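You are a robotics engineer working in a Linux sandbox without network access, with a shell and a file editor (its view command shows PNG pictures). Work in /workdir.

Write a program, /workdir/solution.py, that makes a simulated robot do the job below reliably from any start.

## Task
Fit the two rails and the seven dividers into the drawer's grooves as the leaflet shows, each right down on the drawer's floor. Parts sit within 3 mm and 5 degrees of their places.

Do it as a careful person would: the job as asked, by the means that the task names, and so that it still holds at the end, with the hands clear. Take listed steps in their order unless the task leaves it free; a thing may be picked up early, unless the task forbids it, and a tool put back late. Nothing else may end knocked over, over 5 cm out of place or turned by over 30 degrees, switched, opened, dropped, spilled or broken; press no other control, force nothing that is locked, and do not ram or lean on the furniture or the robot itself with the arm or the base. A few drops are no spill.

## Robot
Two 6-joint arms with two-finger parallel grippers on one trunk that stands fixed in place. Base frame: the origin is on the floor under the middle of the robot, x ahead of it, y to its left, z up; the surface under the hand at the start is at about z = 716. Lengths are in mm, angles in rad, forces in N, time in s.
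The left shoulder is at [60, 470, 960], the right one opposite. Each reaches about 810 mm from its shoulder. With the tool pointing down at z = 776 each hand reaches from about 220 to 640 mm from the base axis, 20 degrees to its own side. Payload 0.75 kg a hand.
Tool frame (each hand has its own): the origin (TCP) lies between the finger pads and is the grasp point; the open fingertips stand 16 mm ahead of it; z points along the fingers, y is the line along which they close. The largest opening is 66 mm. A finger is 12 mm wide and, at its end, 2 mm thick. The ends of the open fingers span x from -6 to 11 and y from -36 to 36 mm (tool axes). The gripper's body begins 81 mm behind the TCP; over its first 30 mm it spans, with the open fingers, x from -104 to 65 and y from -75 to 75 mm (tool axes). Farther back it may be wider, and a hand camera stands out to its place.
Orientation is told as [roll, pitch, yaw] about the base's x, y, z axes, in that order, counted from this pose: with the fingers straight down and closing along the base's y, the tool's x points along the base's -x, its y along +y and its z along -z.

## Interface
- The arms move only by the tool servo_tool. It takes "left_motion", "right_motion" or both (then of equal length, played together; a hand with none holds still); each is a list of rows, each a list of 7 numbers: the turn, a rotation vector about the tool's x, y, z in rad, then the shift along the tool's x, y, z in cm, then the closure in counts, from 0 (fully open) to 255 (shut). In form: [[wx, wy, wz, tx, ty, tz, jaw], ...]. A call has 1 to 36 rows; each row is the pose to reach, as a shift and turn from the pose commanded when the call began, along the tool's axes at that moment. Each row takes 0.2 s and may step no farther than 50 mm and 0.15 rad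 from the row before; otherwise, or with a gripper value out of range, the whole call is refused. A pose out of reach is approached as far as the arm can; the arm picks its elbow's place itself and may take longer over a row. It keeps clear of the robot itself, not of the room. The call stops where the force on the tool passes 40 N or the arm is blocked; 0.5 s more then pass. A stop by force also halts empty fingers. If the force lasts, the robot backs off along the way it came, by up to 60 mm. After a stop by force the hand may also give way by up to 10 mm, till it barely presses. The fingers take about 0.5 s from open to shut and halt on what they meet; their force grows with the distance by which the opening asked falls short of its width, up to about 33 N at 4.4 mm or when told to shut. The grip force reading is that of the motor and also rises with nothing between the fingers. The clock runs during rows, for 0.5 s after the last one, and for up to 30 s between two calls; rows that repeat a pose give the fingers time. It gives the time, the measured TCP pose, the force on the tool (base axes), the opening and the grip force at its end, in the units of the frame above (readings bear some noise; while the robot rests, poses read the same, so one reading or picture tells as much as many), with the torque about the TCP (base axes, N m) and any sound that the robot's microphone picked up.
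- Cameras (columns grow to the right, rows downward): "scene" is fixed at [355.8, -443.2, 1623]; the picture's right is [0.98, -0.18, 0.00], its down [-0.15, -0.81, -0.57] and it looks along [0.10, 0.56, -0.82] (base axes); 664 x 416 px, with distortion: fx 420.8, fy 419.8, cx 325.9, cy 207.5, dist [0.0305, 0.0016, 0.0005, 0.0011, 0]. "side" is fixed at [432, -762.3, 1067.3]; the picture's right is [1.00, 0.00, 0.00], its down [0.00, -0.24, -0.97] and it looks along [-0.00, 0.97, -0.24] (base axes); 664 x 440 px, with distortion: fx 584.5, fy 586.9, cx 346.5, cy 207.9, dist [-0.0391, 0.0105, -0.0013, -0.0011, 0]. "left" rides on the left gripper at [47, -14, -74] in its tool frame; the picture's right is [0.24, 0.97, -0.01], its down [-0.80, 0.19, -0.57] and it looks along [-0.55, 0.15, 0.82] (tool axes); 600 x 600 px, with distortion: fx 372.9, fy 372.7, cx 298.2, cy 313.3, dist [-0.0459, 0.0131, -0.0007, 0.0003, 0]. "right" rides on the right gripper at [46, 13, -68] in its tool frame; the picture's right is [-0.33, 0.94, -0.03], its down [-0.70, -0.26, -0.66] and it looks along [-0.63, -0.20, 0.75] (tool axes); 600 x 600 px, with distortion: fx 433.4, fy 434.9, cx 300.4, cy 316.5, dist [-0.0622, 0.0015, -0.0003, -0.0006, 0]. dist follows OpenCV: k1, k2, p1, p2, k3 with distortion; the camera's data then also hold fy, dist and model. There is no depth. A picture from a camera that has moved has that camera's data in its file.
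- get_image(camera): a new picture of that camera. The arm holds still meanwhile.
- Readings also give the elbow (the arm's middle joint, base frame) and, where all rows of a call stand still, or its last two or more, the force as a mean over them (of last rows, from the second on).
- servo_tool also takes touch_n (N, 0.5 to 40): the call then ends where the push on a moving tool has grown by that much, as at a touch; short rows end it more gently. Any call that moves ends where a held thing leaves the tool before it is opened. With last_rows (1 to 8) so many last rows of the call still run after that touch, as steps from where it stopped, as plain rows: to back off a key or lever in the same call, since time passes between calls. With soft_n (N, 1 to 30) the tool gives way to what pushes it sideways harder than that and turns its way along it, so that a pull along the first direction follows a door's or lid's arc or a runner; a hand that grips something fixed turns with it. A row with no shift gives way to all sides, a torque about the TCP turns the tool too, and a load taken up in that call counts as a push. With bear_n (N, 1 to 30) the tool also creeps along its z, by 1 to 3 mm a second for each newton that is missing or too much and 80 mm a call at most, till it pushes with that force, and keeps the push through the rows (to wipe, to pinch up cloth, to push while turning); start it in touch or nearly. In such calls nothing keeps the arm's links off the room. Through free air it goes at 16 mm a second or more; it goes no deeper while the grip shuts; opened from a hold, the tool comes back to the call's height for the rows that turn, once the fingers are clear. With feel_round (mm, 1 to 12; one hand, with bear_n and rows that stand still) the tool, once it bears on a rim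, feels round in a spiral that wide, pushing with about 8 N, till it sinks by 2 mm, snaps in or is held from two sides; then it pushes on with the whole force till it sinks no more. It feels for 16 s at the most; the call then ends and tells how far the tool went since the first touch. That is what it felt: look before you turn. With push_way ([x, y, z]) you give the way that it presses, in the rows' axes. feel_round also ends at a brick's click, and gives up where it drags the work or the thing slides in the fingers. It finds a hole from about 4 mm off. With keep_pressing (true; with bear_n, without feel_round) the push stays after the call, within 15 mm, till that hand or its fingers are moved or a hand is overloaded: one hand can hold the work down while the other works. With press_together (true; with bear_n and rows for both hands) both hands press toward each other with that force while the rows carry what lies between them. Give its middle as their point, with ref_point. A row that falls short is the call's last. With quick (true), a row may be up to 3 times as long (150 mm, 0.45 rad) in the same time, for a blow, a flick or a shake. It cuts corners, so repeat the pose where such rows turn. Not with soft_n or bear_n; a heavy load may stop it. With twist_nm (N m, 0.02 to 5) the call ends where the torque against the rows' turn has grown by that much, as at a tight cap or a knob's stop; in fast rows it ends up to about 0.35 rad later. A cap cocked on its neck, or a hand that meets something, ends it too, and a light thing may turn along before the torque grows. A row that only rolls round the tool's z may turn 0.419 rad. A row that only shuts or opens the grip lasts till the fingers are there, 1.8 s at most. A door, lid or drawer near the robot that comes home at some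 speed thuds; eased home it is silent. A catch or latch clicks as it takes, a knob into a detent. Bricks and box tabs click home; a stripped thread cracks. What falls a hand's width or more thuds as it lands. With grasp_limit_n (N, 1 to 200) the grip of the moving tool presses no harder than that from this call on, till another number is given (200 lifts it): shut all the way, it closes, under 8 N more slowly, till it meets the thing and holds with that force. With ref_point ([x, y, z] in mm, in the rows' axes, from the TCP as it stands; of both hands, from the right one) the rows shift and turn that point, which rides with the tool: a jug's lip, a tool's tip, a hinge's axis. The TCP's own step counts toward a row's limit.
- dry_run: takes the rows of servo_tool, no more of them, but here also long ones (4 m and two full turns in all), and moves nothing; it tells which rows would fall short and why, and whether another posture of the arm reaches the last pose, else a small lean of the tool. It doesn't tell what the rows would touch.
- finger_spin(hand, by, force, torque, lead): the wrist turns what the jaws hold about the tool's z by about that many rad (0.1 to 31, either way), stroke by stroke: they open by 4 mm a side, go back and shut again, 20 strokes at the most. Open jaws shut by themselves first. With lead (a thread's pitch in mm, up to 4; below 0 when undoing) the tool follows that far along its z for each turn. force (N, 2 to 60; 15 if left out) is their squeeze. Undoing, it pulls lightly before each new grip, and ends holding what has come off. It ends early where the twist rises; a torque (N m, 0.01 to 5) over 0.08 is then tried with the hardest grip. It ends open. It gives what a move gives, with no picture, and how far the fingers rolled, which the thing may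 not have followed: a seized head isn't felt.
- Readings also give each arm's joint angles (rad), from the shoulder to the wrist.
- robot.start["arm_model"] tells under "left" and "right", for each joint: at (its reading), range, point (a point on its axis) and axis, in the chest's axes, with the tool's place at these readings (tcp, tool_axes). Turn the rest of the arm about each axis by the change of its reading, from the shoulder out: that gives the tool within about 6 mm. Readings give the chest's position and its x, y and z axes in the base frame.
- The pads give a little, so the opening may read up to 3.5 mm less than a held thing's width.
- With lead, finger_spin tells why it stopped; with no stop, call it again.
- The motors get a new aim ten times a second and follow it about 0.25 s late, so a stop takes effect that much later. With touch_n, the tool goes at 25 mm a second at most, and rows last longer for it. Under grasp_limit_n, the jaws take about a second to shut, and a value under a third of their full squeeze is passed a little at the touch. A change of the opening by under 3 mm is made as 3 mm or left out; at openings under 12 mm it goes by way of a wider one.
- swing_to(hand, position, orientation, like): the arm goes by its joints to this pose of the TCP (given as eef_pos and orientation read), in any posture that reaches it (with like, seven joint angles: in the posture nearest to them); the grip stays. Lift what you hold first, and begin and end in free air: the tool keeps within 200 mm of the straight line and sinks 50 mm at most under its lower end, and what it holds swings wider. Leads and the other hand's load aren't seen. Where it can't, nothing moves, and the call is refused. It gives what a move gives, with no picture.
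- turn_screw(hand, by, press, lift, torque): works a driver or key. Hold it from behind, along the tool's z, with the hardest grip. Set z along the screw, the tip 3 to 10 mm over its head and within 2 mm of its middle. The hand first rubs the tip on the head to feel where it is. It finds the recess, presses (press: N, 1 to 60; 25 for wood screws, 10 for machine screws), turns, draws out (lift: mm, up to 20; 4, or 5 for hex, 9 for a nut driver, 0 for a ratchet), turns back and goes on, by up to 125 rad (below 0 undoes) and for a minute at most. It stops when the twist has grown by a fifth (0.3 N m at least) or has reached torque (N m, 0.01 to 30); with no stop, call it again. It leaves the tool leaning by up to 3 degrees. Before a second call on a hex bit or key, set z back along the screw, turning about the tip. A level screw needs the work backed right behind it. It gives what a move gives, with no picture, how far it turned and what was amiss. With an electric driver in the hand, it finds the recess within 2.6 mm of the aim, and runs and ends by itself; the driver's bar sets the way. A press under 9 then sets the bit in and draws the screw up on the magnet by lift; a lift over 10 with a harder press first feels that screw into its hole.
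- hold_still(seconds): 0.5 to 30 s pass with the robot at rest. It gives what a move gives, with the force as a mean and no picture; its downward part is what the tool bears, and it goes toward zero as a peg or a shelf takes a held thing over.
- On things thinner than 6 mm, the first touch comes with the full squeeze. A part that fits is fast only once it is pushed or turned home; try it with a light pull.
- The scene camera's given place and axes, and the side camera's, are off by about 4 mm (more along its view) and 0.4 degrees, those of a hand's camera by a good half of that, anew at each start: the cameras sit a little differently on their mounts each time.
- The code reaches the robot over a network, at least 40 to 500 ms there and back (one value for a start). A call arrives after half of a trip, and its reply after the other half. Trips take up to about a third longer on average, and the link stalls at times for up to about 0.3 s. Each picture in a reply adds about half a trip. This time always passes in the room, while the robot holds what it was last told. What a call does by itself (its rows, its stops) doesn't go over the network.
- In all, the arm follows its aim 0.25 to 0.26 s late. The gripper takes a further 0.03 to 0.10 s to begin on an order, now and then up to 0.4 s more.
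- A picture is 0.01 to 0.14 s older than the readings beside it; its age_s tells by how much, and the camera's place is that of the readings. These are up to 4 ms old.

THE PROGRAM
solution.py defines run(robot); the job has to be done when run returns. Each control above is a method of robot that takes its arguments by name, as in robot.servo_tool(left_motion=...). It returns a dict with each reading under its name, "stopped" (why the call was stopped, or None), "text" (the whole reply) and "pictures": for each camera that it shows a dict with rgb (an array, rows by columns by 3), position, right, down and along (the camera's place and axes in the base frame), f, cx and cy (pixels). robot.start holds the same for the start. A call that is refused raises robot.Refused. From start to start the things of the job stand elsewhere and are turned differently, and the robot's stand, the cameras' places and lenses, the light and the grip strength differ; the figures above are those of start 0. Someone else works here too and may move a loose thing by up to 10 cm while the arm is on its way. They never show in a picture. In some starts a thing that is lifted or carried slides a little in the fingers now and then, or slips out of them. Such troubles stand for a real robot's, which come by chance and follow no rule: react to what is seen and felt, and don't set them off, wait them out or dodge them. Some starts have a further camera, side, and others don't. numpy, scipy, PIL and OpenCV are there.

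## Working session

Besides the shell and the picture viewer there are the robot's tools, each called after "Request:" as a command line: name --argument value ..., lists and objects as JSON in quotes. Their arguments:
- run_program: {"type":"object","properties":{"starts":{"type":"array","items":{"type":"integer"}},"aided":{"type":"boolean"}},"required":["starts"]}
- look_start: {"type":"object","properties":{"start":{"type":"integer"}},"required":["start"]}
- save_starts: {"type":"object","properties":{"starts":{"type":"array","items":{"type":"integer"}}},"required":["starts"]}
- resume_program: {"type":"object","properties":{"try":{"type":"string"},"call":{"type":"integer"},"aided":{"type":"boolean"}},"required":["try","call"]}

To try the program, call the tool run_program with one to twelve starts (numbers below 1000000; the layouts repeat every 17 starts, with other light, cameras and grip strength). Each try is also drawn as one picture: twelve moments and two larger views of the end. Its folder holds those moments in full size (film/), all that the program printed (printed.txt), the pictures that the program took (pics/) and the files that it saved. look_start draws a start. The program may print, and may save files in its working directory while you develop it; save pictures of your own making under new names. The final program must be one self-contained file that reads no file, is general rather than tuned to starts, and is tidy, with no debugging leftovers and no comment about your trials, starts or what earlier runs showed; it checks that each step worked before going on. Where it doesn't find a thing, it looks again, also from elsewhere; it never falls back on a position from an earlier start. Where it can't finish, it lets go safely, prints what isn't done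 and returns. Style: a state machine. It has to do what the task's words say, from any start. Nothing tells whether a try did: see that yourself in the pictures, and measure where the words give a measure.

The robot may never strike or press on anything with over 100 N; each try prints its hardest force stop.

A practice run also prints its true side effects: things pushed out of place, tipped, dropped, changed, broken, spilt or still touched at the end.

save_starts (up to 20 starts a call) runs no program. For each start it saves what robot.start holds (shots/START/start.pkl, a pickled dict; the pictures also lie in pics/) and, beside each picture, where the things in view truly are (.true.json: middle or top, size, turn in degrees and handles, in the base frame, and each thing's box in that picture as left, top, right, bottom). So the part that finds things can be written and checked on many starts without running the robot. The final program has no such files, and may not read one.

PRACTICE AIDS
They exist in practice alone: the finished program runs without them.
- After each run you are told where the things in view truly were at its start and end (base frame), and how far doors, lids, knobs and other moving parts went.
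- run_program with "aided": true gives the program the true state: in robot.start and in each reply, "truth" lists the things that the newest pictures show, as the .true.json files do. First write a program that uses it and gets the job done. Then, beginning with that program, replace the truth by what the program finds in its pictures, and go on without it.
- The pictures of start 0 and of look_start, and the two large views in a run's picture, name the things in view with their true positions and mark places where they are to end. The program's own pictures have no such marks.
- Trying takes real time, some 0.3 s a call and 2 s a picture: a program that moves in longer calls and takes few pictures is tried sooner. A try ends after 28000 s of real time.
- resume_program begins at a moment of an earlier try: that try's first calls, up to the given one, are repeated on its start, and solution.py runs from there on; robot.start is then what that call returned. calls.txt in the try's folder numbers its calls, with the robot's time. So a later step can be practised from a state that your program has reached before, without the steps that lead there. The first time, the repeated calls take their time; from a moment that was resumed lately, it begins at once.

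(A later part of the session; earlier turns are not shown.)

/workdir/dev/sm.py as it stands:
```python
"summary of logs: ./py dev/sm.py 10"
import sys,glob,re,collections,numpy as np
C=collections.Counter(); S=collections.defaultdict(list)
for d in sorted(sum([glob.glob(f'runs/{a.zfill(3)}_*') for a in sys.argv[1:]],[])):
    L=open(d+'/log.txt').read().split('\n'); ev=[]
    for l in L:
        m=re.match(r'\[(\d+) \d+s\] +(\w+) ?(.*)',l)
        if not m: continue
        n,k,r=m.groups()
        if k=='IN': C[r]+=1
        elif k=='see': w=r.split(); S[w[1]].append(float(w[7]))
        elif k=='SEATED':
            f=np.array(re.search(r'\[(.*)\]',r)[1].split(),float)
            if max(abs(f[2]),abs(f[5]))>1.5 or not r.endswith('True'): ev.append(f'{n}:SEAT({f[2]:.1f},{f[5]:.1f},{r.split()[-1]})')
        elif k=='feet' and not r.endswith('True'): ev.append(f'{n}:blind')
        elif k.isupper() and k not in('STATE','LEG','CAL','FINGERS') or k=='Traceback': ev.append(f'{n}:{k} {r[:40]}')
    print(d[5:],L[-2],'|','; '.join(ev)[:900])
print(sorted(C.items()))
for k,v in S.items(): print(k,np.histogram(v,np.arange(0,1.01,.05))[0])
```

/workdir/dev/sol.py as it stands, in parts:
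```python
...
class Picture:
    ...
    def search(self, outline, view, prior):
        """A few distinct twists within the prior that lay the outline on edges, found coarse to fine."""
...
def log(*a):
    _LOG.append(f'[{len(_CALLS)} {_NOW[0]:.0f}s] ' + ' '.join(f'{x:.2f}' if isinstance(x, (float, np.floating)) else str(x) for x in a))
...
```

Request:
run_program --starts '[306,307,308,309,310,311,312,313,315,316,320,337]'

```text
start 306: the program ran to its end; ended at 1082 s after 522 calls; force stops 0; side effects: none; picture: runs/022_start306/film.png
truly, at the start (base frame, mm): grooved rail middle [419.0, 415.0, 754.0], turned -167.0 degrees; grooved rail middle [403.0, 485.0, 754.0], turned -167.0 degrees; long divider middle [452.0, -91.0, 754.0], turned 103.0 degrees; long divider middle [453.0, -127.0, 754.0], turned 113.0 degrees; short divider middle [598.0, -57.0, 754.0], turned 103.0 degrees; short divider middle [610.0, -109.0, 754.0], turned 103.0 degrees; short divider middle [627.0, -183.0, 754.0], turned 110.0 degrees; medium divider middle [476.0, -194.0, 754.0], turned 103.0 degrees; medium divider middle [479.0, -224.0, 754.0], turned 112.0 degrees; cutlery drawer middle [474.0, 179.0, 778.0], turned -77.0 degrees; drawer job board middle [479.0, 157.0, 729.0], turned -77.0 degrees; drawer leaflet middle [743.0, 218.0, 918.0], turned -77.0 degrees
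truly, at the end (base frame, mm): grooved rail middle [519.0, 166.0, 764.0], turned -77.0 degrees; grooved rail middle [455.0, 152.0, 764.0], turned 103.0 degrees; long divider middle [427.0, 47.0, 764.0], turned 103.0 degrees; long divider middle [394.0, 187.0, 764.0], turned -77.0 degrees; short divider middle [508.0, 65.0, 764.0], turned 103.0 degrees; short divider middle [487.0, 159.0, 764.0], turned -77.0 degrees; short divider middle [465.0, 253.0, 764.0], turned -77.0 degrees; medium divider middle [570.0, 129.0, 764.0], turned -77.0 degrees; medium divider middle [549.0, 223.0, 764.0], turned -77.0 degrees; work light switch middle [344.0, -579.0, 1062.0], turned to 25.0 degrees (shut -25.0, open 25.0); work light battery release button middle [229.0, -659.0, 1031.0], slid to -0.0 (shut 0.0, open 3.0); cutlery drawer middle [473.0, 179.0, 778.0], turned -77.0 degrees; work light battery middle [285.0, -681.0, 1031.0], turned -31.0 degrees; work light middle [355.0, -561.0, 884.0], turned -31.0 degrees; drawer job board middle [479.0, 157.0, 729.0], turned -77.0 degrees
truly, parts that move: work light switch turns from -25 (shut) to 25 (open) degrees: 25 at the start, 25 to 25 on the way, 25 at the end; work light battery release button slides from 0 (shut) to 3 (open) mm: -0 at the start, -0 to -0 on the way, -0 at the end
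All parts are fitted.

start 307: the program ran to its end; ended at 1086 s after 495 calls; force stops 0; side effects: none; picture: runs/022_start307/film.png
truly, at the start (base frame, mm): grooved rail middle [396.0, 365.0, 752.0], turned 27.0 degrees; grooved rail middle [376.0, 443.0, 752.0], turned -172.0 degrees; long divider middle [376.0, -128.0, 752.0], turned 98.0 degrees; long divider middle [383.0, -180.0, 752.0], turned 98.0 degrees; short divider middle [522.0, -108.0, 752.0], turned 98.0 degrees; short divider middle [513.0, -145.0, 752.0], turned 97.0 degrees; short divider middle [533.0, -193.0, 752.0], turned 91.0 degrees; medium divider middle [388.0, -208.0, 752.0], turned 88.0 degrees; medium divider middle [398.0, -284.0, 752.0], turned 98.0 degrees; cutlery drawer middle [420.0, 136.0, 776.0], turned -82.0 degrees; drawer job board middle [423.0, 113.0, 727.0], turned -82.0 degrees
truly, at the end (base frame, mm): grooved rail middle [463.0, 119.0, 762.0], turned -82.0 degrees; grooved rail middle [399.0, 110.0, 762.0], turned 98.0 degrees; long divider middle [343.0, 150.0, 762.0], turned -82.0 degrees; long divider middle [363.0, 9.0, 762.0], turned -82.0 degrees; short divider middle [444.0, 20.0, 762.0], turned 99.0 degrees; short divider middle [431.0, 114.0, 762.0], turned -81.0 degrees; short divider middle [417.0, 208.0, 762.0], turned -81.0 degrees; medium divider middle [497.0, 172.0, 762.0], turned -82.0 degrees; medium divider middle [511.0, 78.0, 762.0], turned -82.0 degrees; work light switch middle [225.0, -608.0, 1061.0], turned to 25.0 degrees (shut -25.0, open 25.0); cutlery drawer middle [419.0, 135.0, 776.0], turned -82.0 degrees; drawer job board middle [423.0, 113.0, 727.0], turned -82.0 degrees; work light middle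 [237.0, -591.0, 883.0], turned -36.0 degrees; work light battery release button middle [104.0, -678.0, 1029.0], slid to -0.0 (shut 0.0, open 3.0); work light battery middle [158.0, -705.0, 1029.0], turned -36.0 degrees
truly, parts that move: work light switch turns from -25 (shut) to 25 (open) degrees: 25 at the start, 25 to 25 on the way, 25 at the end; work light battery release button slides from 0 (shut) to 3 (open) mm: -0 at the start, -0 to -0 on the way, -0 at the end
All parts are fitted.

start 308: the program ran to its end; ended at 980 s after 476 calls; force stops 0; side effects: none; picture: runs/022_start308/film.png
truly, at the start (base frame, mm): grooved rail middle [425.0, 308.0, 764.0], turned 178.0 degrees; grooved rail middle [411.0, 388.0, 764.0], turned 158.0 degrees; long divider middle [328.0, -171.0, 764.0], turned 88.0 degrees; long divider middle [326.0, -222.0, 764.0], turned 88.0 degrees; short divider middle [472.0, -176.0, 764.0], turned -92.0 degrees; short divider middle [470.0, -227.0, 764.0], turned 88.0 degrees; short divider middle [477.0, -293.0, 764.0], turned 88.0 degrees; medium divider middle [324.0, -273.0, 764.0], turned 88.0 degrees; medium divider middle [307.0, -307.0, 764.0], turned 99.0 degrees; cutlery drawer middle [416.0, 75.0, 788.0], turned -92.0 degrees; drawer job board middle [415.0, 53.0, 740.0], turned -92.0 degrees; drawer leaflet middle [687.0, 43.0, 930.0], turned -92.0 degrees; drawer leaflet riser middle [688.0, 43.0, 762.0], turned -92.0 degrees; work light switch middle [92.0, -621.0, 1074.0], turned to 25.0 degrees (shut -25.0, open 25.0)
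truly, at the end (base frame, mm): grooved rail middle [455.0, 52.0, 774.0], turned -92.0 degrees; grooved rail middle [392.0, 54.0, 774.0], turned 88.0 degrees; long divider middle [345.0, 102.0, 774.0], turned -92.0 degrees; long divider middle [339.0, -37.0, 774.0], turned 88.0 degrees; short divider middle [427.0, 145.0, 774.0], turned 88.0 degrees; short divider middle [423.0, 53.0, 774.0], turned 88.0 degrees; short divider middle [420.0, -40.0, 774.0], turned 87.0 degrees; medium divider middle [494.0, 4.0, 774.0], turned -92.0 degrees; medium divider middle [497.0, 96.0, 774.0], turned -92.0 degrees; work light switch middle [92.0, -621.0, 1074.0], turned to 25.0 degrees (shut -25.0, open 25.0); cutlery drawer middle [416.0, 75.0, 788.0], turned -92.0 degrees; drawer job board middle [415.0, 53.0, 740.0], turned -92.0 degrees; work light middle [107.0, -607.0, 896.0], turned -46.0 degrees
truly, parts that move: work light switch turns from -25 (shut) to 25 (open) degrees: 25 at the start, 25 to 25 on the way, 25 at the end
All parts are fitted.

start 309: the program ran to its end; ended at 932 s after 479 calls; force stops 0; side effects: none; picture: runs/022_start309/film.png
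truly, at the start (base frame, mm): grooved rail middle [539.0, 223.0, 759.0], turned -180.0 degrees; grooved rail middle [591.0, 294.0, 759.0], turned -1.0 degrees; long divider middle [359.0, -238.0, 759.0], turned 76.0 degrees; long divider middle [346.0, -306.0, 759.0], turned 75.0 degrees; short divider middle [503.0, -273.0, 759.0], turned 76.0 degrees; short divider middle [491.0, -325.0, 759.0], turned 76.0 degrees; short divider middle [478.0, -376.0, 759.0], turned 76.0 degrees; medium divider middle [334.0, -341.0, 759.0], turned 76.0 degrees; medium divider middle [321.0, -392.0, 759.0], turned 76.0 degrees; cutlery drawer middle [499.0, -7.0, 783.0], turned -104.0 degrees; drawer job board middle [493.0, -29.0, 734.0], turned -104.0 degrees; drawer leaflet middle [757.0, -93.0, 924.0], turned -104.0 degrees
truly, at the end (base frame, mm): grooved rail middle [533.0, -39.0, 769.0], turned 76.0 degrees; grooved rail middle [469.0, -24.0, 769.0], turned -104.0 degrees; long divider middle [431.0, 35.0, 769.0], turned 76.0 degrees; long divider middle [398.0, -105.0, 769.0], turned 76.0 degrees; short divider middle [524.0, 62.0, 769.0], turned -103.0 degrees; short divider middle [478.0, -125.0, 769.0], turned 77.0 degrees; short divider middle [501.0, -31.0, 769.0], turned -103.0 degrees; medium divider middle [586.0, -2.0, 769.0], turned -104.0 degrees; medium divider middle [563.0, -95.0, 769.0], turned -103.0 degrees; work light switch middle [42.0, -626.0, 1068.0], turned to 25.0 degrees (shut -25.0, open 25.0)
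truly, parts that move: work light switch turns from -25 (shut) to 25 (open) degrees: 25 at the start, 25 to 25 on the way, 25 at the end
All parts are fitted.

start 310: the program ran to its end; ended at 1079 s after 482 calls; force stops 0; side effects: none; picture: runs/022_start310/film.png
truly, at the start (base frame, mm): grooved rail middle [472.0, 245.0, 766.0], turned 158.0 degrees; grooved rail middle [495.0, 306.0, 766.0], turned 172.0 degrees; long divider middle [325.0, -265.0, 766.0], turned 82.0 degrees; long divider middle [323.0, -297.0, 766.0], turned 82.0 degrees; short divider middle [478.0, -266.0, 766.0], turned 82.0 degrees; short divider middle [470.0, -318.0, 766.0], turned 82.0 degrees; short divider middle [462.0, -370.0, 766.0], turned 82.0 degrees; medium divider middle [316.0, -349.0, 766.0], turned 82.0 degrees; medium divider middle [315.0, -384.0, 766.0], turned 86.0 degrees; cutlery drawer middle [449.0, -3.0, 790.0], turned -98.0 degrees; drawer job board middle [446.0, -25.0, 741.0], turned -98.0 degrees; drawer leaflet middle [714.0, -65.0, 931.0], turned -98.0 degrees; drawer leaflet riser middle [716.0, -65.0, 763.0], turned -98.0 degrees
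truly, at the end (base frame, mm): grooved rail middle [486.0, -31.0, 776.0], turned 82.0 degrees; grooved rail middle [422.0, -21.0, 776.0], turned -98.0 degrees; long divider middle [378.0, 33.0, 776.0], turned -98.0 degrees; long divider middle [357.0, -109.0, 776.0], turned 81.0 degrees; short divider middle [468.0, 68.0, 776.0], turned -99.0 degrees; short divider middle [440.0, -121.0, 776.0], turned 81.0 degrees; short divider middle [454.0, -27.0, 776.0], turned -99.0 degrees; medium divider middle [534.0, 10.0, 776.0], turned -98.0 degrees; medium divider middle [521.0, -85.0, 776.0], turned -98.0 degrees; drawer job board middle [446.0, -25.0, 741.0], turned -98.0 degrees; cutlery drawer middle [449.0, -3.0, 790.0], turned -98.0 degrees
truly, parts that move: work light switch turns from -25 (shut) to 25 (open) degrees: 25 at the start, 25 to 25 on the way, 25 at the end
All parts are fitted.

start 311: the program ran to its end; ended at 868 s after 441 calls; force stops 0; side effects: none; picture: runs/022_start311/film.png
truly, at the start (base frame, mm): grooved rail middle [499.0, 299.0, 759.0], turned -19.0 degrees; grooved rail middle [517.0, 362.0, 759.0], turned 176.0 degrees; long divider middle [398.0, -246.0, 759.0], turned 76.0 degrees; long divider middle [388.0, -278.0, 759.0], turned 86.0 degrees; short divider middle [545.0, -234.0, 759.0], turned 86.0 degrees; short divider middle [542.0, -289.0, 759.0], turned 86.0 degrees; short divider middle [534.0, -364.0, 759.0], turned 74.0 degrees; medium divider middle [384.0, -333.0, 759.0], turned 86.0 degrees; medium divider middle [366.0, -405.0, 759.0], turned 85.0 degrees; cutlery drawer middle [494.0, 37.0, 784.0], turned -94.0 degrees; drawer job board middle [493.0, 14.0, 733.0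], turned -94.0 degrees; drawer leaflet middle [764.0, -5.0, 922.0], turned -94.0 degrees; work light switch middle [148.0, -650.0, 1066.0], turned to 25.0 degrees (shut -25.0, open 25.0)
truly, at the end (base frame, mm): grooved rail middle [467.0, 15.0, 769.0], turned 86.0 degrees; grooved rail middle [535.0, 11.0, 769.0], turned -94.0 degrees; long divider middle [418.0, 69.0, 769.0], turned 86.0 degrees; long divider middle [408.0, -80.0, 769.0], turned 86.0 degrees; short divider middle [501.0, 13.0, 769.0], turned 86.0 degrees; short divider middle [508.0, 112.0, 769.0], turned -94.0 degrees; short divider middle [494.0, -87.0, 769.0], turned 87.0 degrees; medium divider middle [582.0, 57.0, 769.0], turned -94.0 degrees; medium divider middle [575.0, -42.0, 769.0], turned 86.0 degrees; work light switch middle [148.0, -650.0, 1066.0], turned to 25.0 degrees (shut -25.0, open 25.0); cutlery drawer middle [494.0, 37.0, 784.0], turned -94.0 degrees; work light middle [164.0, -636.0, 888.0], turned -48.0 degrees
truly, parts that move: work light switch turns from -25 (shut) to 25 (open) degrees: 25 at the start, 25 to 25 on the way, 25 at the end; work light battery release button slides from 0 (shut) to 3 (open) mm: -0 at the start, -0 to -0 on the way, -0 at the end
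All parts are fitted.

start 312: the program ran to its end; ended at 1056 s after 520 calls; force stops 0; side effects: none; picture: runs/022_start312/film.png
truly, at the start (base frame, mm): grooved rail middle [437.0, 321.0, 758.0], turned -174.0 degrees; grooved rail middle [436.0, 399.0, 758.0], turned 169.0 degrees; long divider middle [410.0, -165.0, 758.0], turned 96.0 degrees; long divider middle [409.0, -191.0, 758.0], turned 90.0 degrees; short divider middle [566.0, -148.0, 758.0], turned 97.0 degrees; short divider middle [547.0, -182.0, 758.0], turned 89.0 degrees; short divider middle [553.0, -232.0, 758.0], turned 91.0 degrees; medium divider middle [421.0, -266.0, 758.0], turned 96.0 degrees; medium divider middle [431.0, -331.0, 758.0], turned 96.0 degrees; cutlery drawer middle [462.0, 90.0, 781.0], turned -84.0 degrees; drawer job board middle [464.0, 68.0, 734.0], turned -84.0 degrees; work light switch middle [241.0, -646.0, 1068.0], turned to 25.0 degrees (shut -25.0, open 25.0)
truly, at the end (base frame, mm): grooved rail middle [441.0, 66.0, 767.0], turned 96.0 degrees; grooved rail middle [503.0, 72.0, 767.0], turned -84.0 degrees; long divider middle [387.0, 107.0, 767.0], turned -84.0 degrees; long divider middle [402.0, -31.0, 767.0], turned 96.0 degrees; short divider middle [482.0, -22.0, 767.0], turned 95.0 degrees; short divider middle [472.0, 69.0, 767.0], turned -84.0 degrees; short divider middle [462.0, 161.0, 767.0], turned -84.0 degrees; medium divider middle [539.0, 123.0, 767.0], turned -84.0 degrees; medium divider middle [549.0, 31.0, 767.0], turned -84.0 degrees; work light switch middle [241.0, -646.0, 1068.0], turned to 25.0 degrees (shut -25.0, open 25.0); cutlery drawer middle [462.0, 90.0, 781.0], turned -84.0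 degrees; work light middle [253.0, -629.0, 890.0], turned -38.0 degrees; work light battery release button middle [117.0, -711.0, 1036.0], slid to -0.0 (shut 0.0, open 3.0); work light battery middle [170.0, -740.0, 1036.0], turned -38.0 degrees; drawer job board middle [464.0, 68.0, 734.0], turned -84.0 degrees
truly, parts that move: work light switch turns from -25 (shut) to 25 (open) degrees: 25 at the start, 25 to 25 on the way, 25 at the end; work light battery release button slides from 0 (shut) to 3 (open) mm: -0 at the start, -0 to -0 on the way, -0 at the end
All parts are fitted.

start 313: the program ran to its end; ended at 1001 s after 458 calls; force stops 0; side effects: none; picture: runs/022_start313/film.png
truly, at the start (base frame, mm): grooved rail middle [518.0, 206.0, 768.0], turned 166.0 degrees; grooved rail middle [526.0, 278.0, 768.0], turned 155.0 degrees; long divider middle [299.0, -273.0, 768.0], turned 62.0 degrees; long divider middle [308.0, -308.0, 768.0], turned 76.0 degrees; short divider middle [462.0, -313.0, 768.0], turned 79.0 degrees; short divider middle [452.0, -343.0, 768.0], turned 76.0 degrees; short divider middle [445.0, -380.0, 768.0], turned 75.0 degrees; medium divider middle [306.0, -340.0, 768.0], turned 69.0 degrees; medium divider middle [279.0, -382.0, 768.0], turned 88.0 degrees; cutlery drawer middle [461.0, -27.0, 792.0], turned -104.0 degrees; drawer job board middle [455.0, -49.0, 743.0], turned -104.0 degrees; drawer leaflet middle [719.0, -114.0, 932.0], turned -104.0 degrees
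truly, at the end (base frame, mm): grooved rail middle [431.0, -44.0, 778.0], turned 76.0 degrees; grooved rail middle [494.0, -60.0, 778.0], turned 76.0 degrees; long divider middle [394.0, 15.0, 778.0], turned 76.0 degrees; long divider middle [360.0, -124.0, 778.0], turned 76.0 degrees; short divider middle [440.0, -144.0, 778.0], turned 77.0 degrees; short divider middle [463.0, -52.0, 778.0], turned -104.0 degrees; short divider middle [486.0, 41.0, 778.0], turned -104.0 degrees; medium divider middle [547.0, -23.0, 778.0], turned -103.0 degrees; medium divider middle [524.0, -116.0, 778.0], turned -104.0 degrees; drawer job board middle [455.0, -49.0, 743.0], turned -104.0 degrees; cutlery drawer middle [460.0, -28.0, 792.0], turned -104.0 degrees
truly, parts that move: work light switch turns from -25 (shut) to 25 (open) degrees: 25 at the start, 25 to 25 on the way, 25 at the end
All parts are fitted.

start 315: the program ran to its end; ended at 840 s after 441 calls; force stops 0; side effects: none; picture: runs/022_start315/film.png
truly, at the start (base frame, mm): grooved rail middle [351.0, 292.0, 754.0], turned -176.0 degrees; grooved rail middle [341.0, 369.0, 754.0], turned 169.0 degrees; long divider middle [305.0, -195.0, 754.0], turned 94.0 degrees; long divider middle [308.0, -246.0, 754.0], turned 94.0 degrees; short divider middle [448.0, -185.0, 754.0], turned 94.0 degrees; short divider middle [452.0, -236.0, 754.0], turned 94.0 degrees; short divider middle [447.0, -266.0, 754.0], turned 111.0 degrees; medium divider middle [312.0, -297.0, 754.0], turned 94.0 degrees; medium divider middle [315.0, -348.0, 754.0], turned 94.0 degrees; cutlery drawer middle [367.0, 59.0, 777.0], turned -86.0 degrees; drawer job board middle [368.0, 37.0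, 730.0], turned -86.0 degrees; drawer leaflet middle [640.0, 81.0, 920.0], turned -86.0 degrees; drawer leaflet riser middle [642.0, 81.0, 752.0], turned -86.0 degrees
truly, at the end (base frame, mm): grooved rail middle [408.0, 40.0, 763.0], turned 94.0 degrees; grooved rail middle [345.0, 35.0, 763.0], turned 94.0 degrees; long divider middle [292.0, 79.0, 763.0], turned -87.0 degrees; long divider middle [302.0, -60.0, 763.0], turned 93.0 degrees; short divider middle [370.0, 130.0, 763.0], turned -86.0 degrees; short divider middle [383.0, -55.0, 763.0], turned 94.0 degrees; short divider middle [376.0, 38.0, 763.0], turned 94.0 degrees; medium divider middle [445.0, 89.0, 763.0], turned 94.0 degrees; medium divider middle [451.0, -4.0, 763.0], turned -86.0 degrees; cutlery drawer middle [367.0, 59.0, 777.0], turned -86.0 degrees; work light switch middle [117.0, -668.0, 1064.0], turned to 25.0 degrees (shut -25.0, open 25.0); drawer job board middle [368.0, 37.0, 730.0], turned -86.0 degrees; drawer leaflet middle [640.0, 81.0, 920.0], turned -86.0 degrees
truly, parts that move: work light switch turns from -25 (shut) to 25 (open) degrees: 25 at the start, 25 to 25 on the way, 25 at the end
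All parts are fitted.

start 316: the program ran to its end; ended at 1244 s after 533 calls; force stops 0; side effects: none; picture: runs/022_start316/film.png
truly, at the start (base frame, mm): grooved rail middle [611.0, 228.0, 763.0], turned -1.0 degrees; grooved rail middle [620.0, 303.0, 763.0], turned 166.0 degrees; long divider middle [398.0, -254.0, 763.0], turned 76.0 degrees; long divider middle [386.0, -307.0, 763.0], turned 76.0 degrees; short divider middle [549.0, -290.0, 763.0], turned 76.0 degrees; short divider middle [546.0, -322.0, 763.0], turned 76.0 degrees; short divider middle [539.0, -376.0, 763.0], turned 62.0 degrees; medium divider middle [373.0, -361.0, 763.0], turned 76.0 degrees; medium divider middle [360.0, -414.0, 763.0], turned 76.0 degrees; cutlery drawer middle [543.0, -14.0, 788.0], turned -104.0 degrees; drawer job board middle [538.0, -36.0, 737.0], turned -104.0 degrees; work light switch middle [88.0, -634.0, 1070.0], turned to 25.0 degrees (shut -25.0, open 25.0)
truly, at the end (base frame, mm): grooved rail middle [513.0, -31.0, 773.0], turned -104.0 degrees; grooved rail middle [579.0, -47.0, 773.0], turned 76.0 degrees; long divider middle [474.0, 30.0, 773.0], turned -104.0 degrees; long divider middle [439.0, -115.0, 773.0], turned 76.0 degrees; short divider middle [546.0, -39.0, 773.0], turned 76.0 degrees; short divider middle [523.0, -136.0, 773.0], turned 76.0 degrees; short divider middle [570.0, 58.0, 773.0], turned -104.0 degrees; medium divider middle [633.0, -8.0, 773.0], turned -103.0 degrees; medium divider middle [610.0, -105.0, 773.0], turned 77.0 degrees; work light switch middle [88.0, -634.0, 1070.0], turned to 25.0 degrees (shut -25.0, open 25.0)
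truly, parts that move: work light switch turns from -25 (shut) to 25 (open) degrees: 25 at the start, 25 to 25 on the way, 25 at the end
All parts are fitted.

start 320: the program ran to its end; ended at 1158 s after 546 calls; force stops 0; side effects: none; picture: runs/022_start320/film.png
truly, at the start (base frame, mm): grooved rail middle [632.0, 227.0, 756.0], turned 167.0 degrees; grooved rail middle [650.0, 299.0, 756.0], turned 167.0 degrees; long divider middle [413.0, -268.0, 756.0], turned 82.0 degrees; long divider middle [420.0, -306.0, 756.0], turned 77.0 degrees; short divider middle [581.0, -288.0, 756.0], turned 77.0 degrees; short divider middle [567.0, -318.0, 756.0], turned 77.0 degrees; short divider middle [577.0, -374.0, 756.0], turned 87.0 degrees; medium divider middle [412.0, -342.0, 756.0], turned 71.0 degrees; medium divider middle [380.0, -390.0, 756.0], turned 81.0 degrees; cutlery drawer middle [575.0, -15.0, 780.0], turned -103.0 degrees; drawer job board middle [570.0, -37.0, 730.0], turned -103.0 degrees; work light switch middle [121.0, -636.0, 1063.0], turned to 25.0 degrees (shut -25.0, open 25.0)
truly, at the end (base frame, mm): grooved rail middle [545.0, -31.0, 765.0], turned 77.0 degrees; grooved rail middle [610.0, -46.0, 765.0], turned 77.0 degrees; long divider middle [505.0, 29.0, 765.0], turned -103.0 degrees; long divider middle [471.0, -115.0, 765.0], turned -103.0 degrees; short divider middle [554.0, -135.0, 765.0], turned 77.0 degrees; short divider middle [578.0, -39.0, 765.0], turned 77.0 degrees; short divider middle [601.0, 57.0, 765.0], turned -103.0 degrees; medium divider middle [664.0, -9.0, 765.0], turned -104.0 degrees; medium divider middle [641.0, -104.0, 765.0], turned 76.0 degrees; work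 light middle [139.0, -625.0, 885.0], turned -57.0 degrees
truly, parts that move: work light switch turns from -25 (shut) to 25 (open) degrees: 25 at the start, 25 to 25 on the way, 25 at the end; work light battery release button slides from 0 (shut) to 3 (open) mm: -0 at the start, -0 to -0 on the way, -0 at the end
All parts are fitted.

start 337: the program ran to its end; ended at 1231 s after 550 calls; force stops 0; side effects: none; picture: runs/022_start337/film.png
truly, at the start (base frame, mm): grooved rail middle [633.0, 227.0, 756.0], turned 167.0 degrees; grooved rail middle [650.0, 299.0, 756.0], turned 167.0 degrees; long divider middle [413.0, -268.0, 756.0], turned 82.0 degrees; long divider middle [419.0, -306.0, 756.0], turned 77.0 degrees; short divider middle [581.0, -289.0, 756.0], turned 77.0 degrees; short divider middle [567.0, -319.0, 756.0], turned 77.0 degrees; short divider middle [577.0, -375.0, 756.0], turned 87.0 degrees; medium divider middle [412.0, -342.0, 756.0], turned 71.0 degrees; medium divider middle [379.0, -390.0, 756.0], turned 81.0 degrees; cutlery drawer middle [575.0, -15.0, 780.0], turned -103.0 degrees; drawer job board middle [570.0, -37.0, 730.0], turned -103.0 degrees
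truly, at the end (base frame, mm): grooved rail middle [545.0, -32.0, 765.0], turned 77.0 degrees; grooved rail middle [610.0, -48.0, 765.0], turned 77.0 degrees; long divider middle [505.0, 28.0, 765.0], turned -104.0 degrees; long divider middle [471.0, -116.0, 765.0], turned -104.0 degrees; short divider middle [555.0, -136.0, 765.0], turned 76.0 degrees; short divider middle [577.0, -40.0, 765.0], turned 77.0 degrees; short divider middle [601.0, 56.0, 765.0], turned -103.0 degrees; medium divider middle [664.0, -10.0, 765.0], turned -103.0 degrees; medium divider middle [641.0, -106.0, 765.0], turned 77.0 degrees; work light middle [139.0, -625.0, 885.0], turned -57.0 degrees
truly, parts that move: work light switch turns from -25 (shut) to 25 (open) degrees: 25 at the start, 25 to 25 on the way, 25 at the end; work light battery release button slides from 0 (shut) to 3 (open) mm: -0 at the start, -0 to -0 on the way, -0 at the end
All parts are fitted.
```

```bash
cd /workdir && ./py dev/sm.py 22
```

```text
022_start306 [522 1082s] real 1388.14 cpu 145.10 | 
022_start307 [495 1086s] real 1363.39 cpu 132.69 | 368:blind
022_start308 [476 980s] real 1306.00 cpu 124.94 | 259:MISSED short 0; 327:blind
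022_start309 [479 932s] real 1255.67 cpu 119.39 | 180:BLOCKED long
022_start310 [482 1079s] real 1375.44 cpu 122.71 | 285:blind
022_start311 [441 868s] real 1185.80 cpu 114.12 | 289:blind
022_start312 [520 1056s] real 1400.54 cpu 146.00 | 109:MISSED rail 0
022_start313 [458 1001s] real 1352.01 cpu 130.08 | 138:SEAT(-2.1,2.4,True)
022_start315 [441 840s] real 1145.02 cpu 109.57 | 254:blind; 331:blind
022_start316 [533 1244s] real 1599.87 cpu 134.81 | 494:LEADOUT medium
022_start320 [546 1158s] real 1502.07 cpu 136.35 | 116:SEAT(4.6,4.6,True); 418:MISSED short 0; 443:blind
022_start337 [550 1231s] real 1622.90 cpu 148.18 | 163:MISSED rail 0
[('long 0 0', 18), ('long 0 1.50', 4), ('long 0 2.50', 2), ('long 1 0', 24), ('medium 0 0', 20), ('medium 0 1.50', 4), ('medium 0 2.50', 1), ('medium 1 0', 22), ('medium 1 1.50', 2), ('rail 0 0', 19), ('rail 0 1.50', 4), ('rail 0 2.50', 1), ('rail 1 0', 21), ('rail 1 1.50', 2), ('rail 1 2.50', 1), ('short 0 0', 8), ('short 0 1.50', 23), ('short 0 2.50', 5), ('short 1 0', 30), ('short 1 1.50', 6)]
drawer [  0   0   0   0   0   0   4   3  10  41 125 407 464 560 174 114  50   4
   0   0]
rail [  3   5  15   8  15  55  80 115 259 332 397 540 347 431 188 101  25   6
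   4   0]
long [ 0  0  0  0  3  6  9 13 16 22 48 82 62 75 57 50 24  1  0  0]
short [  1   0   2   1   6   8  27  15  47  64 100 148 108 140  65  48  13   2
   0   0]
medium [ 0  0  0  0  1  4  8  7 18 16 54 96 49 81 55 72 20  7  1  0]
```

```bash
cd /workdir && ./lg 22 320 106 122 all | cut -c1-150 | tail -32; ./lg 22 313 136 143 all | cut -c1-150
```

```text
[106 245s] see left drawer n 1114 sup 0.53 merit 0.53 [-0.01 -0.11 0.03 0.1 -0.27 -0.21]
[106 245s] see left rail n 1035 sup 0.62 merit 0.59 [-0.34 -1. 0.39 -7.08 -7.93 -0.15]
[107 245s] see right drawer n 993 sup 0.67 merit 0.65 [ 0.84 -0.4 0.29 -0.24 -2.19 -0.59]
[107 245s] see right rail n 487 sup 0.66 merit 0.64 [ 0.04 0.05 0.12 1.8 0.1 -0.23]
[107 245s] feet [-0.47 -0.22 39.66 -0.47 -0.22 41.19] over rims [-19.81 -18.29] in hand [ 0.25 0.39 -0.48 -28.13 0.35 1.58] True
[109 250s] see left drawer n 1413 sup 0.59 merit 0.58 [-0.19 0.07 -0.08 0.09 0.17 0.06]
[109 250s] see left rail n 861 sup 0.61 merit 0.56 [-0.4 -1.14 0.22 -2.95 1.4 -2.74]
[110 250s] see right drawer n 366 sup 0.83 merit 0.82 [ 0.67 -0.18 0.4 0.98 -0.28 -2.05]
[110 250s] see right rail n 480 sup 0.53 merit 0.52 [ 0.02 0.02 0.09 0.32 -0.54 -0.23]
[110 250s] feet [ 0.55 -1.15 0.37 0.55 0.02 0.62] over rims [-59.1 -58.85] in hand [ 0.11 0.37 -0.31 -29.22 0.63 0.44] True
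[110 250s] STATE release rail 2
[114 260s] STATE check rail 2
[115 260s] see left drawer n 1744 sup 0.62 merit 0.62 [-0.05 -0.01 0.04 -0.03 -0.09 -0.18]
[115 260s] see left rail n 1184 sup 0.68 merit 0.59 [ 0.54 -0.5 0.44 -23.31 -0. 0.31]
[116 260s] see right drawer n 1993 sup 0.67 merit 0.67 [ 0. 0.15 0.14 0.14 -0.02 -0.3 ]
[116 260s] jolt rail 0.38 0.50 [ 0.08 1.19 4.06 -13.19 0.28 -0.36]
[116 260s] see right rail n 939 sup 0.59 merit 0.50 [ 0.08 1.19 4.06 -13.19 0.28 -0.36]
[116 260s] SEATED rail 2 [ 0.64 -0.21 4.57 0.64 -0.07 4.57] True
[116 260s] STATE check rail 2
[117 265s] viewpoint right 1.39 0.67 [ 0.78 -0.73 1.49 -2.69 0.43 -1.98] doubt 0.56
[120 276s] see left drawer n 266 sup 0.77 merit 0.76 [-0.44 0.77 -1.17 1.71 1.21 -0.38]
[121 276s] see right drawer n 1944 sup 0.71 merit 0.68 [-0.92 1.4 -0.03 0.58 1.72 3.46]
[121 276s] see right rail n 687 sup 0.76 merit 0.68 [ 0.5 -0.39 0.46 -19.14 -0.24 -0.13]
[121 276s] SEATED rail 2 [ 0.49 -0.85 0.46 0.49 -0.83 0.53] True
[121 276s] STATE plan rail 2
[121 276s] LEG rail 1 left 1.87 grasp [-18. 0. -1.3 0. -0.16 0. ] from [631.99 226.13 752.25] to [ 70. 0. 857.7] gap 0
[121 276s] STATE approach rail 1
[136 320s] STATE check rail 1
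[137 320s] see right drawer n 1969 sup 0.74 merit 0.73 [-0. 0.02 0.12 0.21 -0.01 -0.11]
[137 320s] see right rail n 760 sup 0.65 merit 0.64 [ 0.02 0.04 -0.05 0.12 -0.03 0.25]
[137 320s] see right rail n 1046 sup 0.77 merit 0.69 [ -0.22 -0.49 0.3 -19.65 -1.18 1.14]
[138 320s] see left drawer n 1347 sup 0.68 merit 0.67 [ 0.6 0.28 -0.04 1.82 -2.52 -1. ]
[138 320s] see left rail n 1154 sup 0.79 merit 0.73 [-0.04 0.09 0.03 0.47 -0.24 0.45]
[138 320s] jolt rail 0.46 0.59 [ -0.27 0.91 -0.17 -4.65 -14.73 1.26]
[138 320s] see left rail n 1144 sup 0.68 merit 0.59 [ -0.27 0.91 -0.17 -4.65 -14.73 1.26]
[138 320s] SEATED rail 1 [-0.07 -0.49 -2.11 -0.11 0.14 2.38] True
[138 320s] STATE check rail 1
[139 327s] viewpoint right 1.55 0.95 [ 1.28 -1.14 1.53 -0.8 1.04 1.26] doubt 0.46
[141 330s] see left drawer n 317 sup 0.75 merit 0.74 [-1.82 -1.1 -0.15 -1.65 2.18 -0.74]
[142 330s] see right drawer n 2381 sup 0.70 merit 0.70 [-0.26 0.63 0.29 0.24 -0.25 1.01]
[142 330s] see right rail n 935 sup 0.79 merit 0.75 [ 0.01 -0.12 0.07 -1.25 0.09 0.29]
[142 330s] see right rail n 976 sup 0.70 merit 0.65 [ -0.51 -0.43 0.54 -17.73 -0.83 0.34]
[142 330s] SEATED rail 1 [-0.48 -0.87 0.44 -0.48 -0.79 0.66] True
[142 330s] STATE plan rail 1
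[142 330s] STATE survey long divider in groove 2
[142 330s] viewpoint right 1.49 0.89 [ 0.22 -1.11 1.3 0.26 1.75 0.53] doubt 0.46
```

View /workdir/runs/022_start320/film.png

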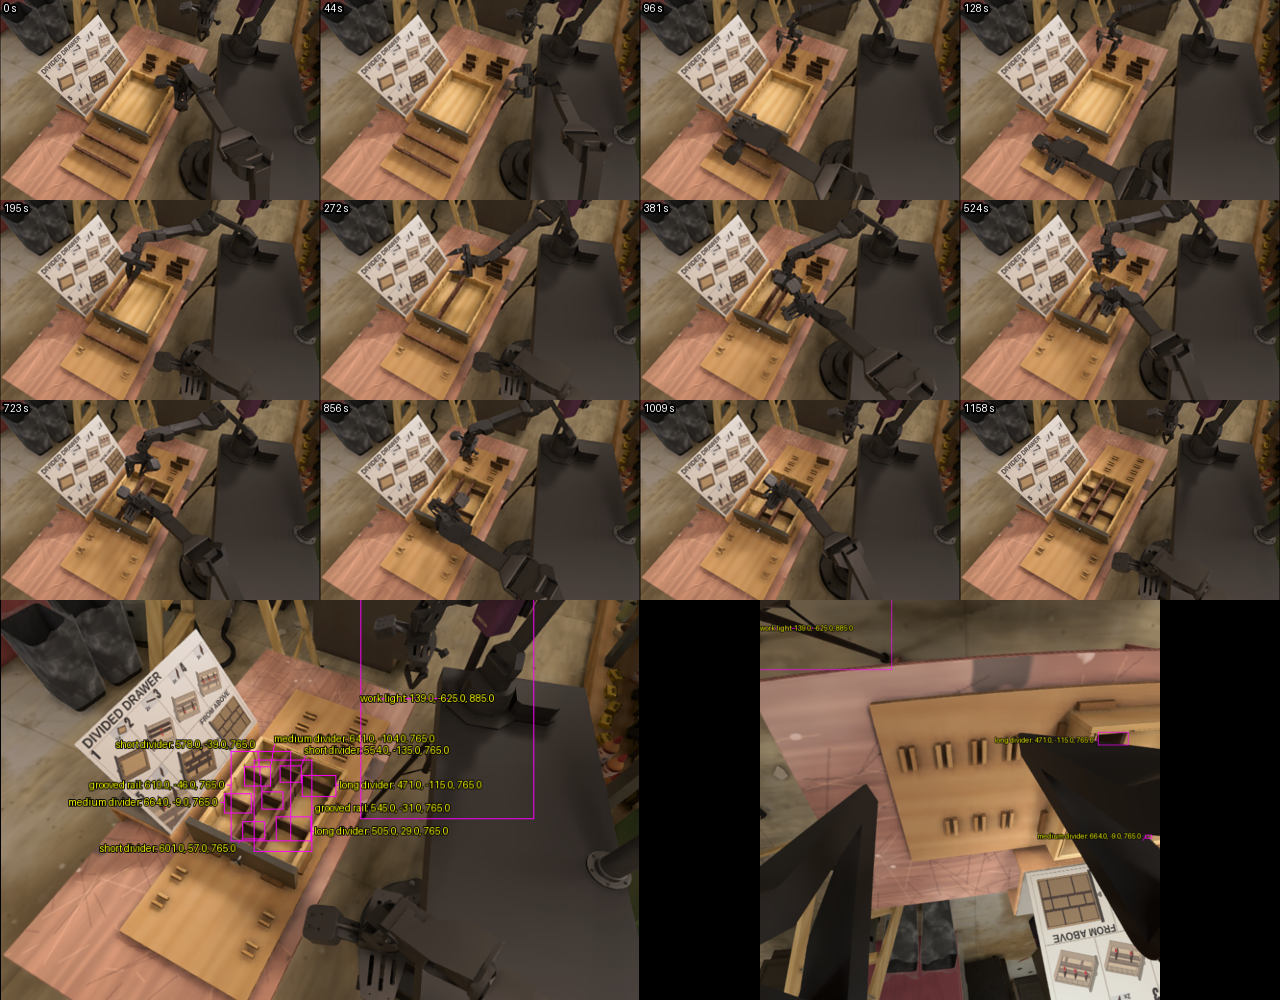

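```bash
cd /workdir && cat > dev/ld.py <<'E'
import re,glob,sys,numpy as np
from collections import defaultdict
np.set_printoptions(precision=1,suppress=True,linewidth=200)
D=defaultdict(list)
for f in sorted(sum([glob.glob('runs/%03d_start*/log.txt'%int(a)) for a in sys.argv[1:]],[])):
    state=''
    for l in open(f):
        if '] STATE' in l: state,kind=l.split()[3:5]; seq=[]
        if state=='enter_lead' and ']  feet' in l:
            v=np.array(re.search(r'feet \[([^]]*)',l)[1].split(),float); o=np.array(re.search(r'rims \[([^]]*)',l)[1].split(),float)
            seq.append((v[0],v[1],o[0]))
            if len(seq)==1: D[kind].append(seq[0])
        if state=='enter_lead' and ('MISSED' in l or '] IN' in l and len(seq)==3): print(f.split('/')[1],l.strip(),np.array(seq).ravel())
for k,v in D.items(): v=np.array(v); print(k,'mean',v.mean(0),'sd',v.std(0),'z',np.sort(v[:,2]))
E
./py dev/ld.py 22
```

```text
022_start306 [326 681s] IN short 0 2.50 [ 2.7 -1.2 -1.4 -0.2 -1.  -3.3  1.9  0.9 -7.6]
022_start306 [389 808s] IN short 0 2.50 [ 1.5  0.2 -2.3 -0.2 -0.7 -3.5  0.8  0.7 -9.5]
022_start307 [322 714s] IN short 0 2.50 [ 2.7 -0.8 -3.3  3.  -0.7 -4.4  0.8  0.2 -8.8]
022_start308 [259 547s] MISSED short 0 [ 1.9 -3.1 -1.3  3.   0.4 -4.3  3.2  2.1 -6.1]
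022_start309 [279 554s] IN short 0 2.50 [ 0.7 -1.  -1.6  1.6 -0.1 -2.8  0.8  0.4 -7.5]
022_start312 [109 229s] MISSED rail 0 [  2.9   0.  -14.6   2.2  -0.  -14.3   2.8  -1.  -19.1]
022_start313 [181 422s] IN long 0 2.50 [  2.5  -1.3  -6.7   2.3   0.1  -9.8   0.2   0.2 -10.7]
022_start313 [320 713s] IN short 0 2.50 [ 1.  -1.1 -0.7  2.6  0.7 -3.7  1.2  0.8 -4.1]
022_start315 [150 335s] IN long 0 2.50 [ 2.4 -0.1 -3.   2.3 -2.5 -9.4  0.2  1.4 -7.9]
022_start320 [97 230s] IN rail 0 2.50 [  2.5  -0.8  -2.2  -0.5  -0.   -7.4   0.2   0.2 -18. ]
022_start320 [418 890s] MISSED short 0 [ 1.9  0.4 -0.8  0.5 -0.1 -2.5  2.2  0.8 -4.3]
022_start337 [163 382s] MISSED rail 0 [  3.1  -0.4  -5.7   3.7   3.2 -12.4  -0.6   0.2  -6.9]
022_start337 [526 1169s] IN medium 0 2.50 [ 2.1 -1.5 -2.  -0.4 -0.9 -1.9  0.5  0.6 -8.8]
rail mean [ 1.  -0.1 -9.9] sd [0.9 0.4 2.9] z [-14.6 -13.  -12.5 -12.2 -12.1 -12.1 -12.  -11.8 -11.3 -11.3 -11.2 -10.9 -10.9 -10.7 -10.2 -10.1  -9.8  -9.8  -9.6  -9.3  -8.5  -8.   -5.7  -5.5  -2.8  -2.2]
long mean [ 1.  -0.1 -5.9] sd [0.8 0.6 2. ] z [-11.7  -8.1  -7.7  -7.6  -7.5  -7.5  -7.1  -7.   -6.7  -6.6  -6.3  -6.1  -6.   -5.8  -5.4  -5.2  -5.   -4.9  -4.5  -4.3  -4.2  -3.   -2.5  -1.8]
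short mean [ 1.5 -0.  -2.2] sd [0.8 0.9 1.6] z [-5.2 -4.5 -4.5 -3.9 -3.9 -3.8 -3.8 -3.7 -3.7 -3.6 -3.6 -3.3 -3.2 -2.8 -2.8 -2.5 -2.4 -2.3 -2.3 -2.1 -1.8 -1.7 -1.6 -1.6 -1.6 -1.6 -1.5 -1.4 -1.3 -1.3 -0.9 -0.9 -0.8 -0.7 -0.1 -0.1  0.9  3.3]
medium mean [ 0.3 -0.2 -5. ] sd [0.9 0.8 2.4] z [-8.9 -8.2 -7.2 -7.2 -7.1 -7.  -6.3 -6.1 -5.8 -5.7 -5.5 -5.3 -5.2 -5.1 -5.1 -5.  -5.  -4.9 -4.5 -4.5 -2.  -1.3 -0.6 -0.1 -0. ]
```

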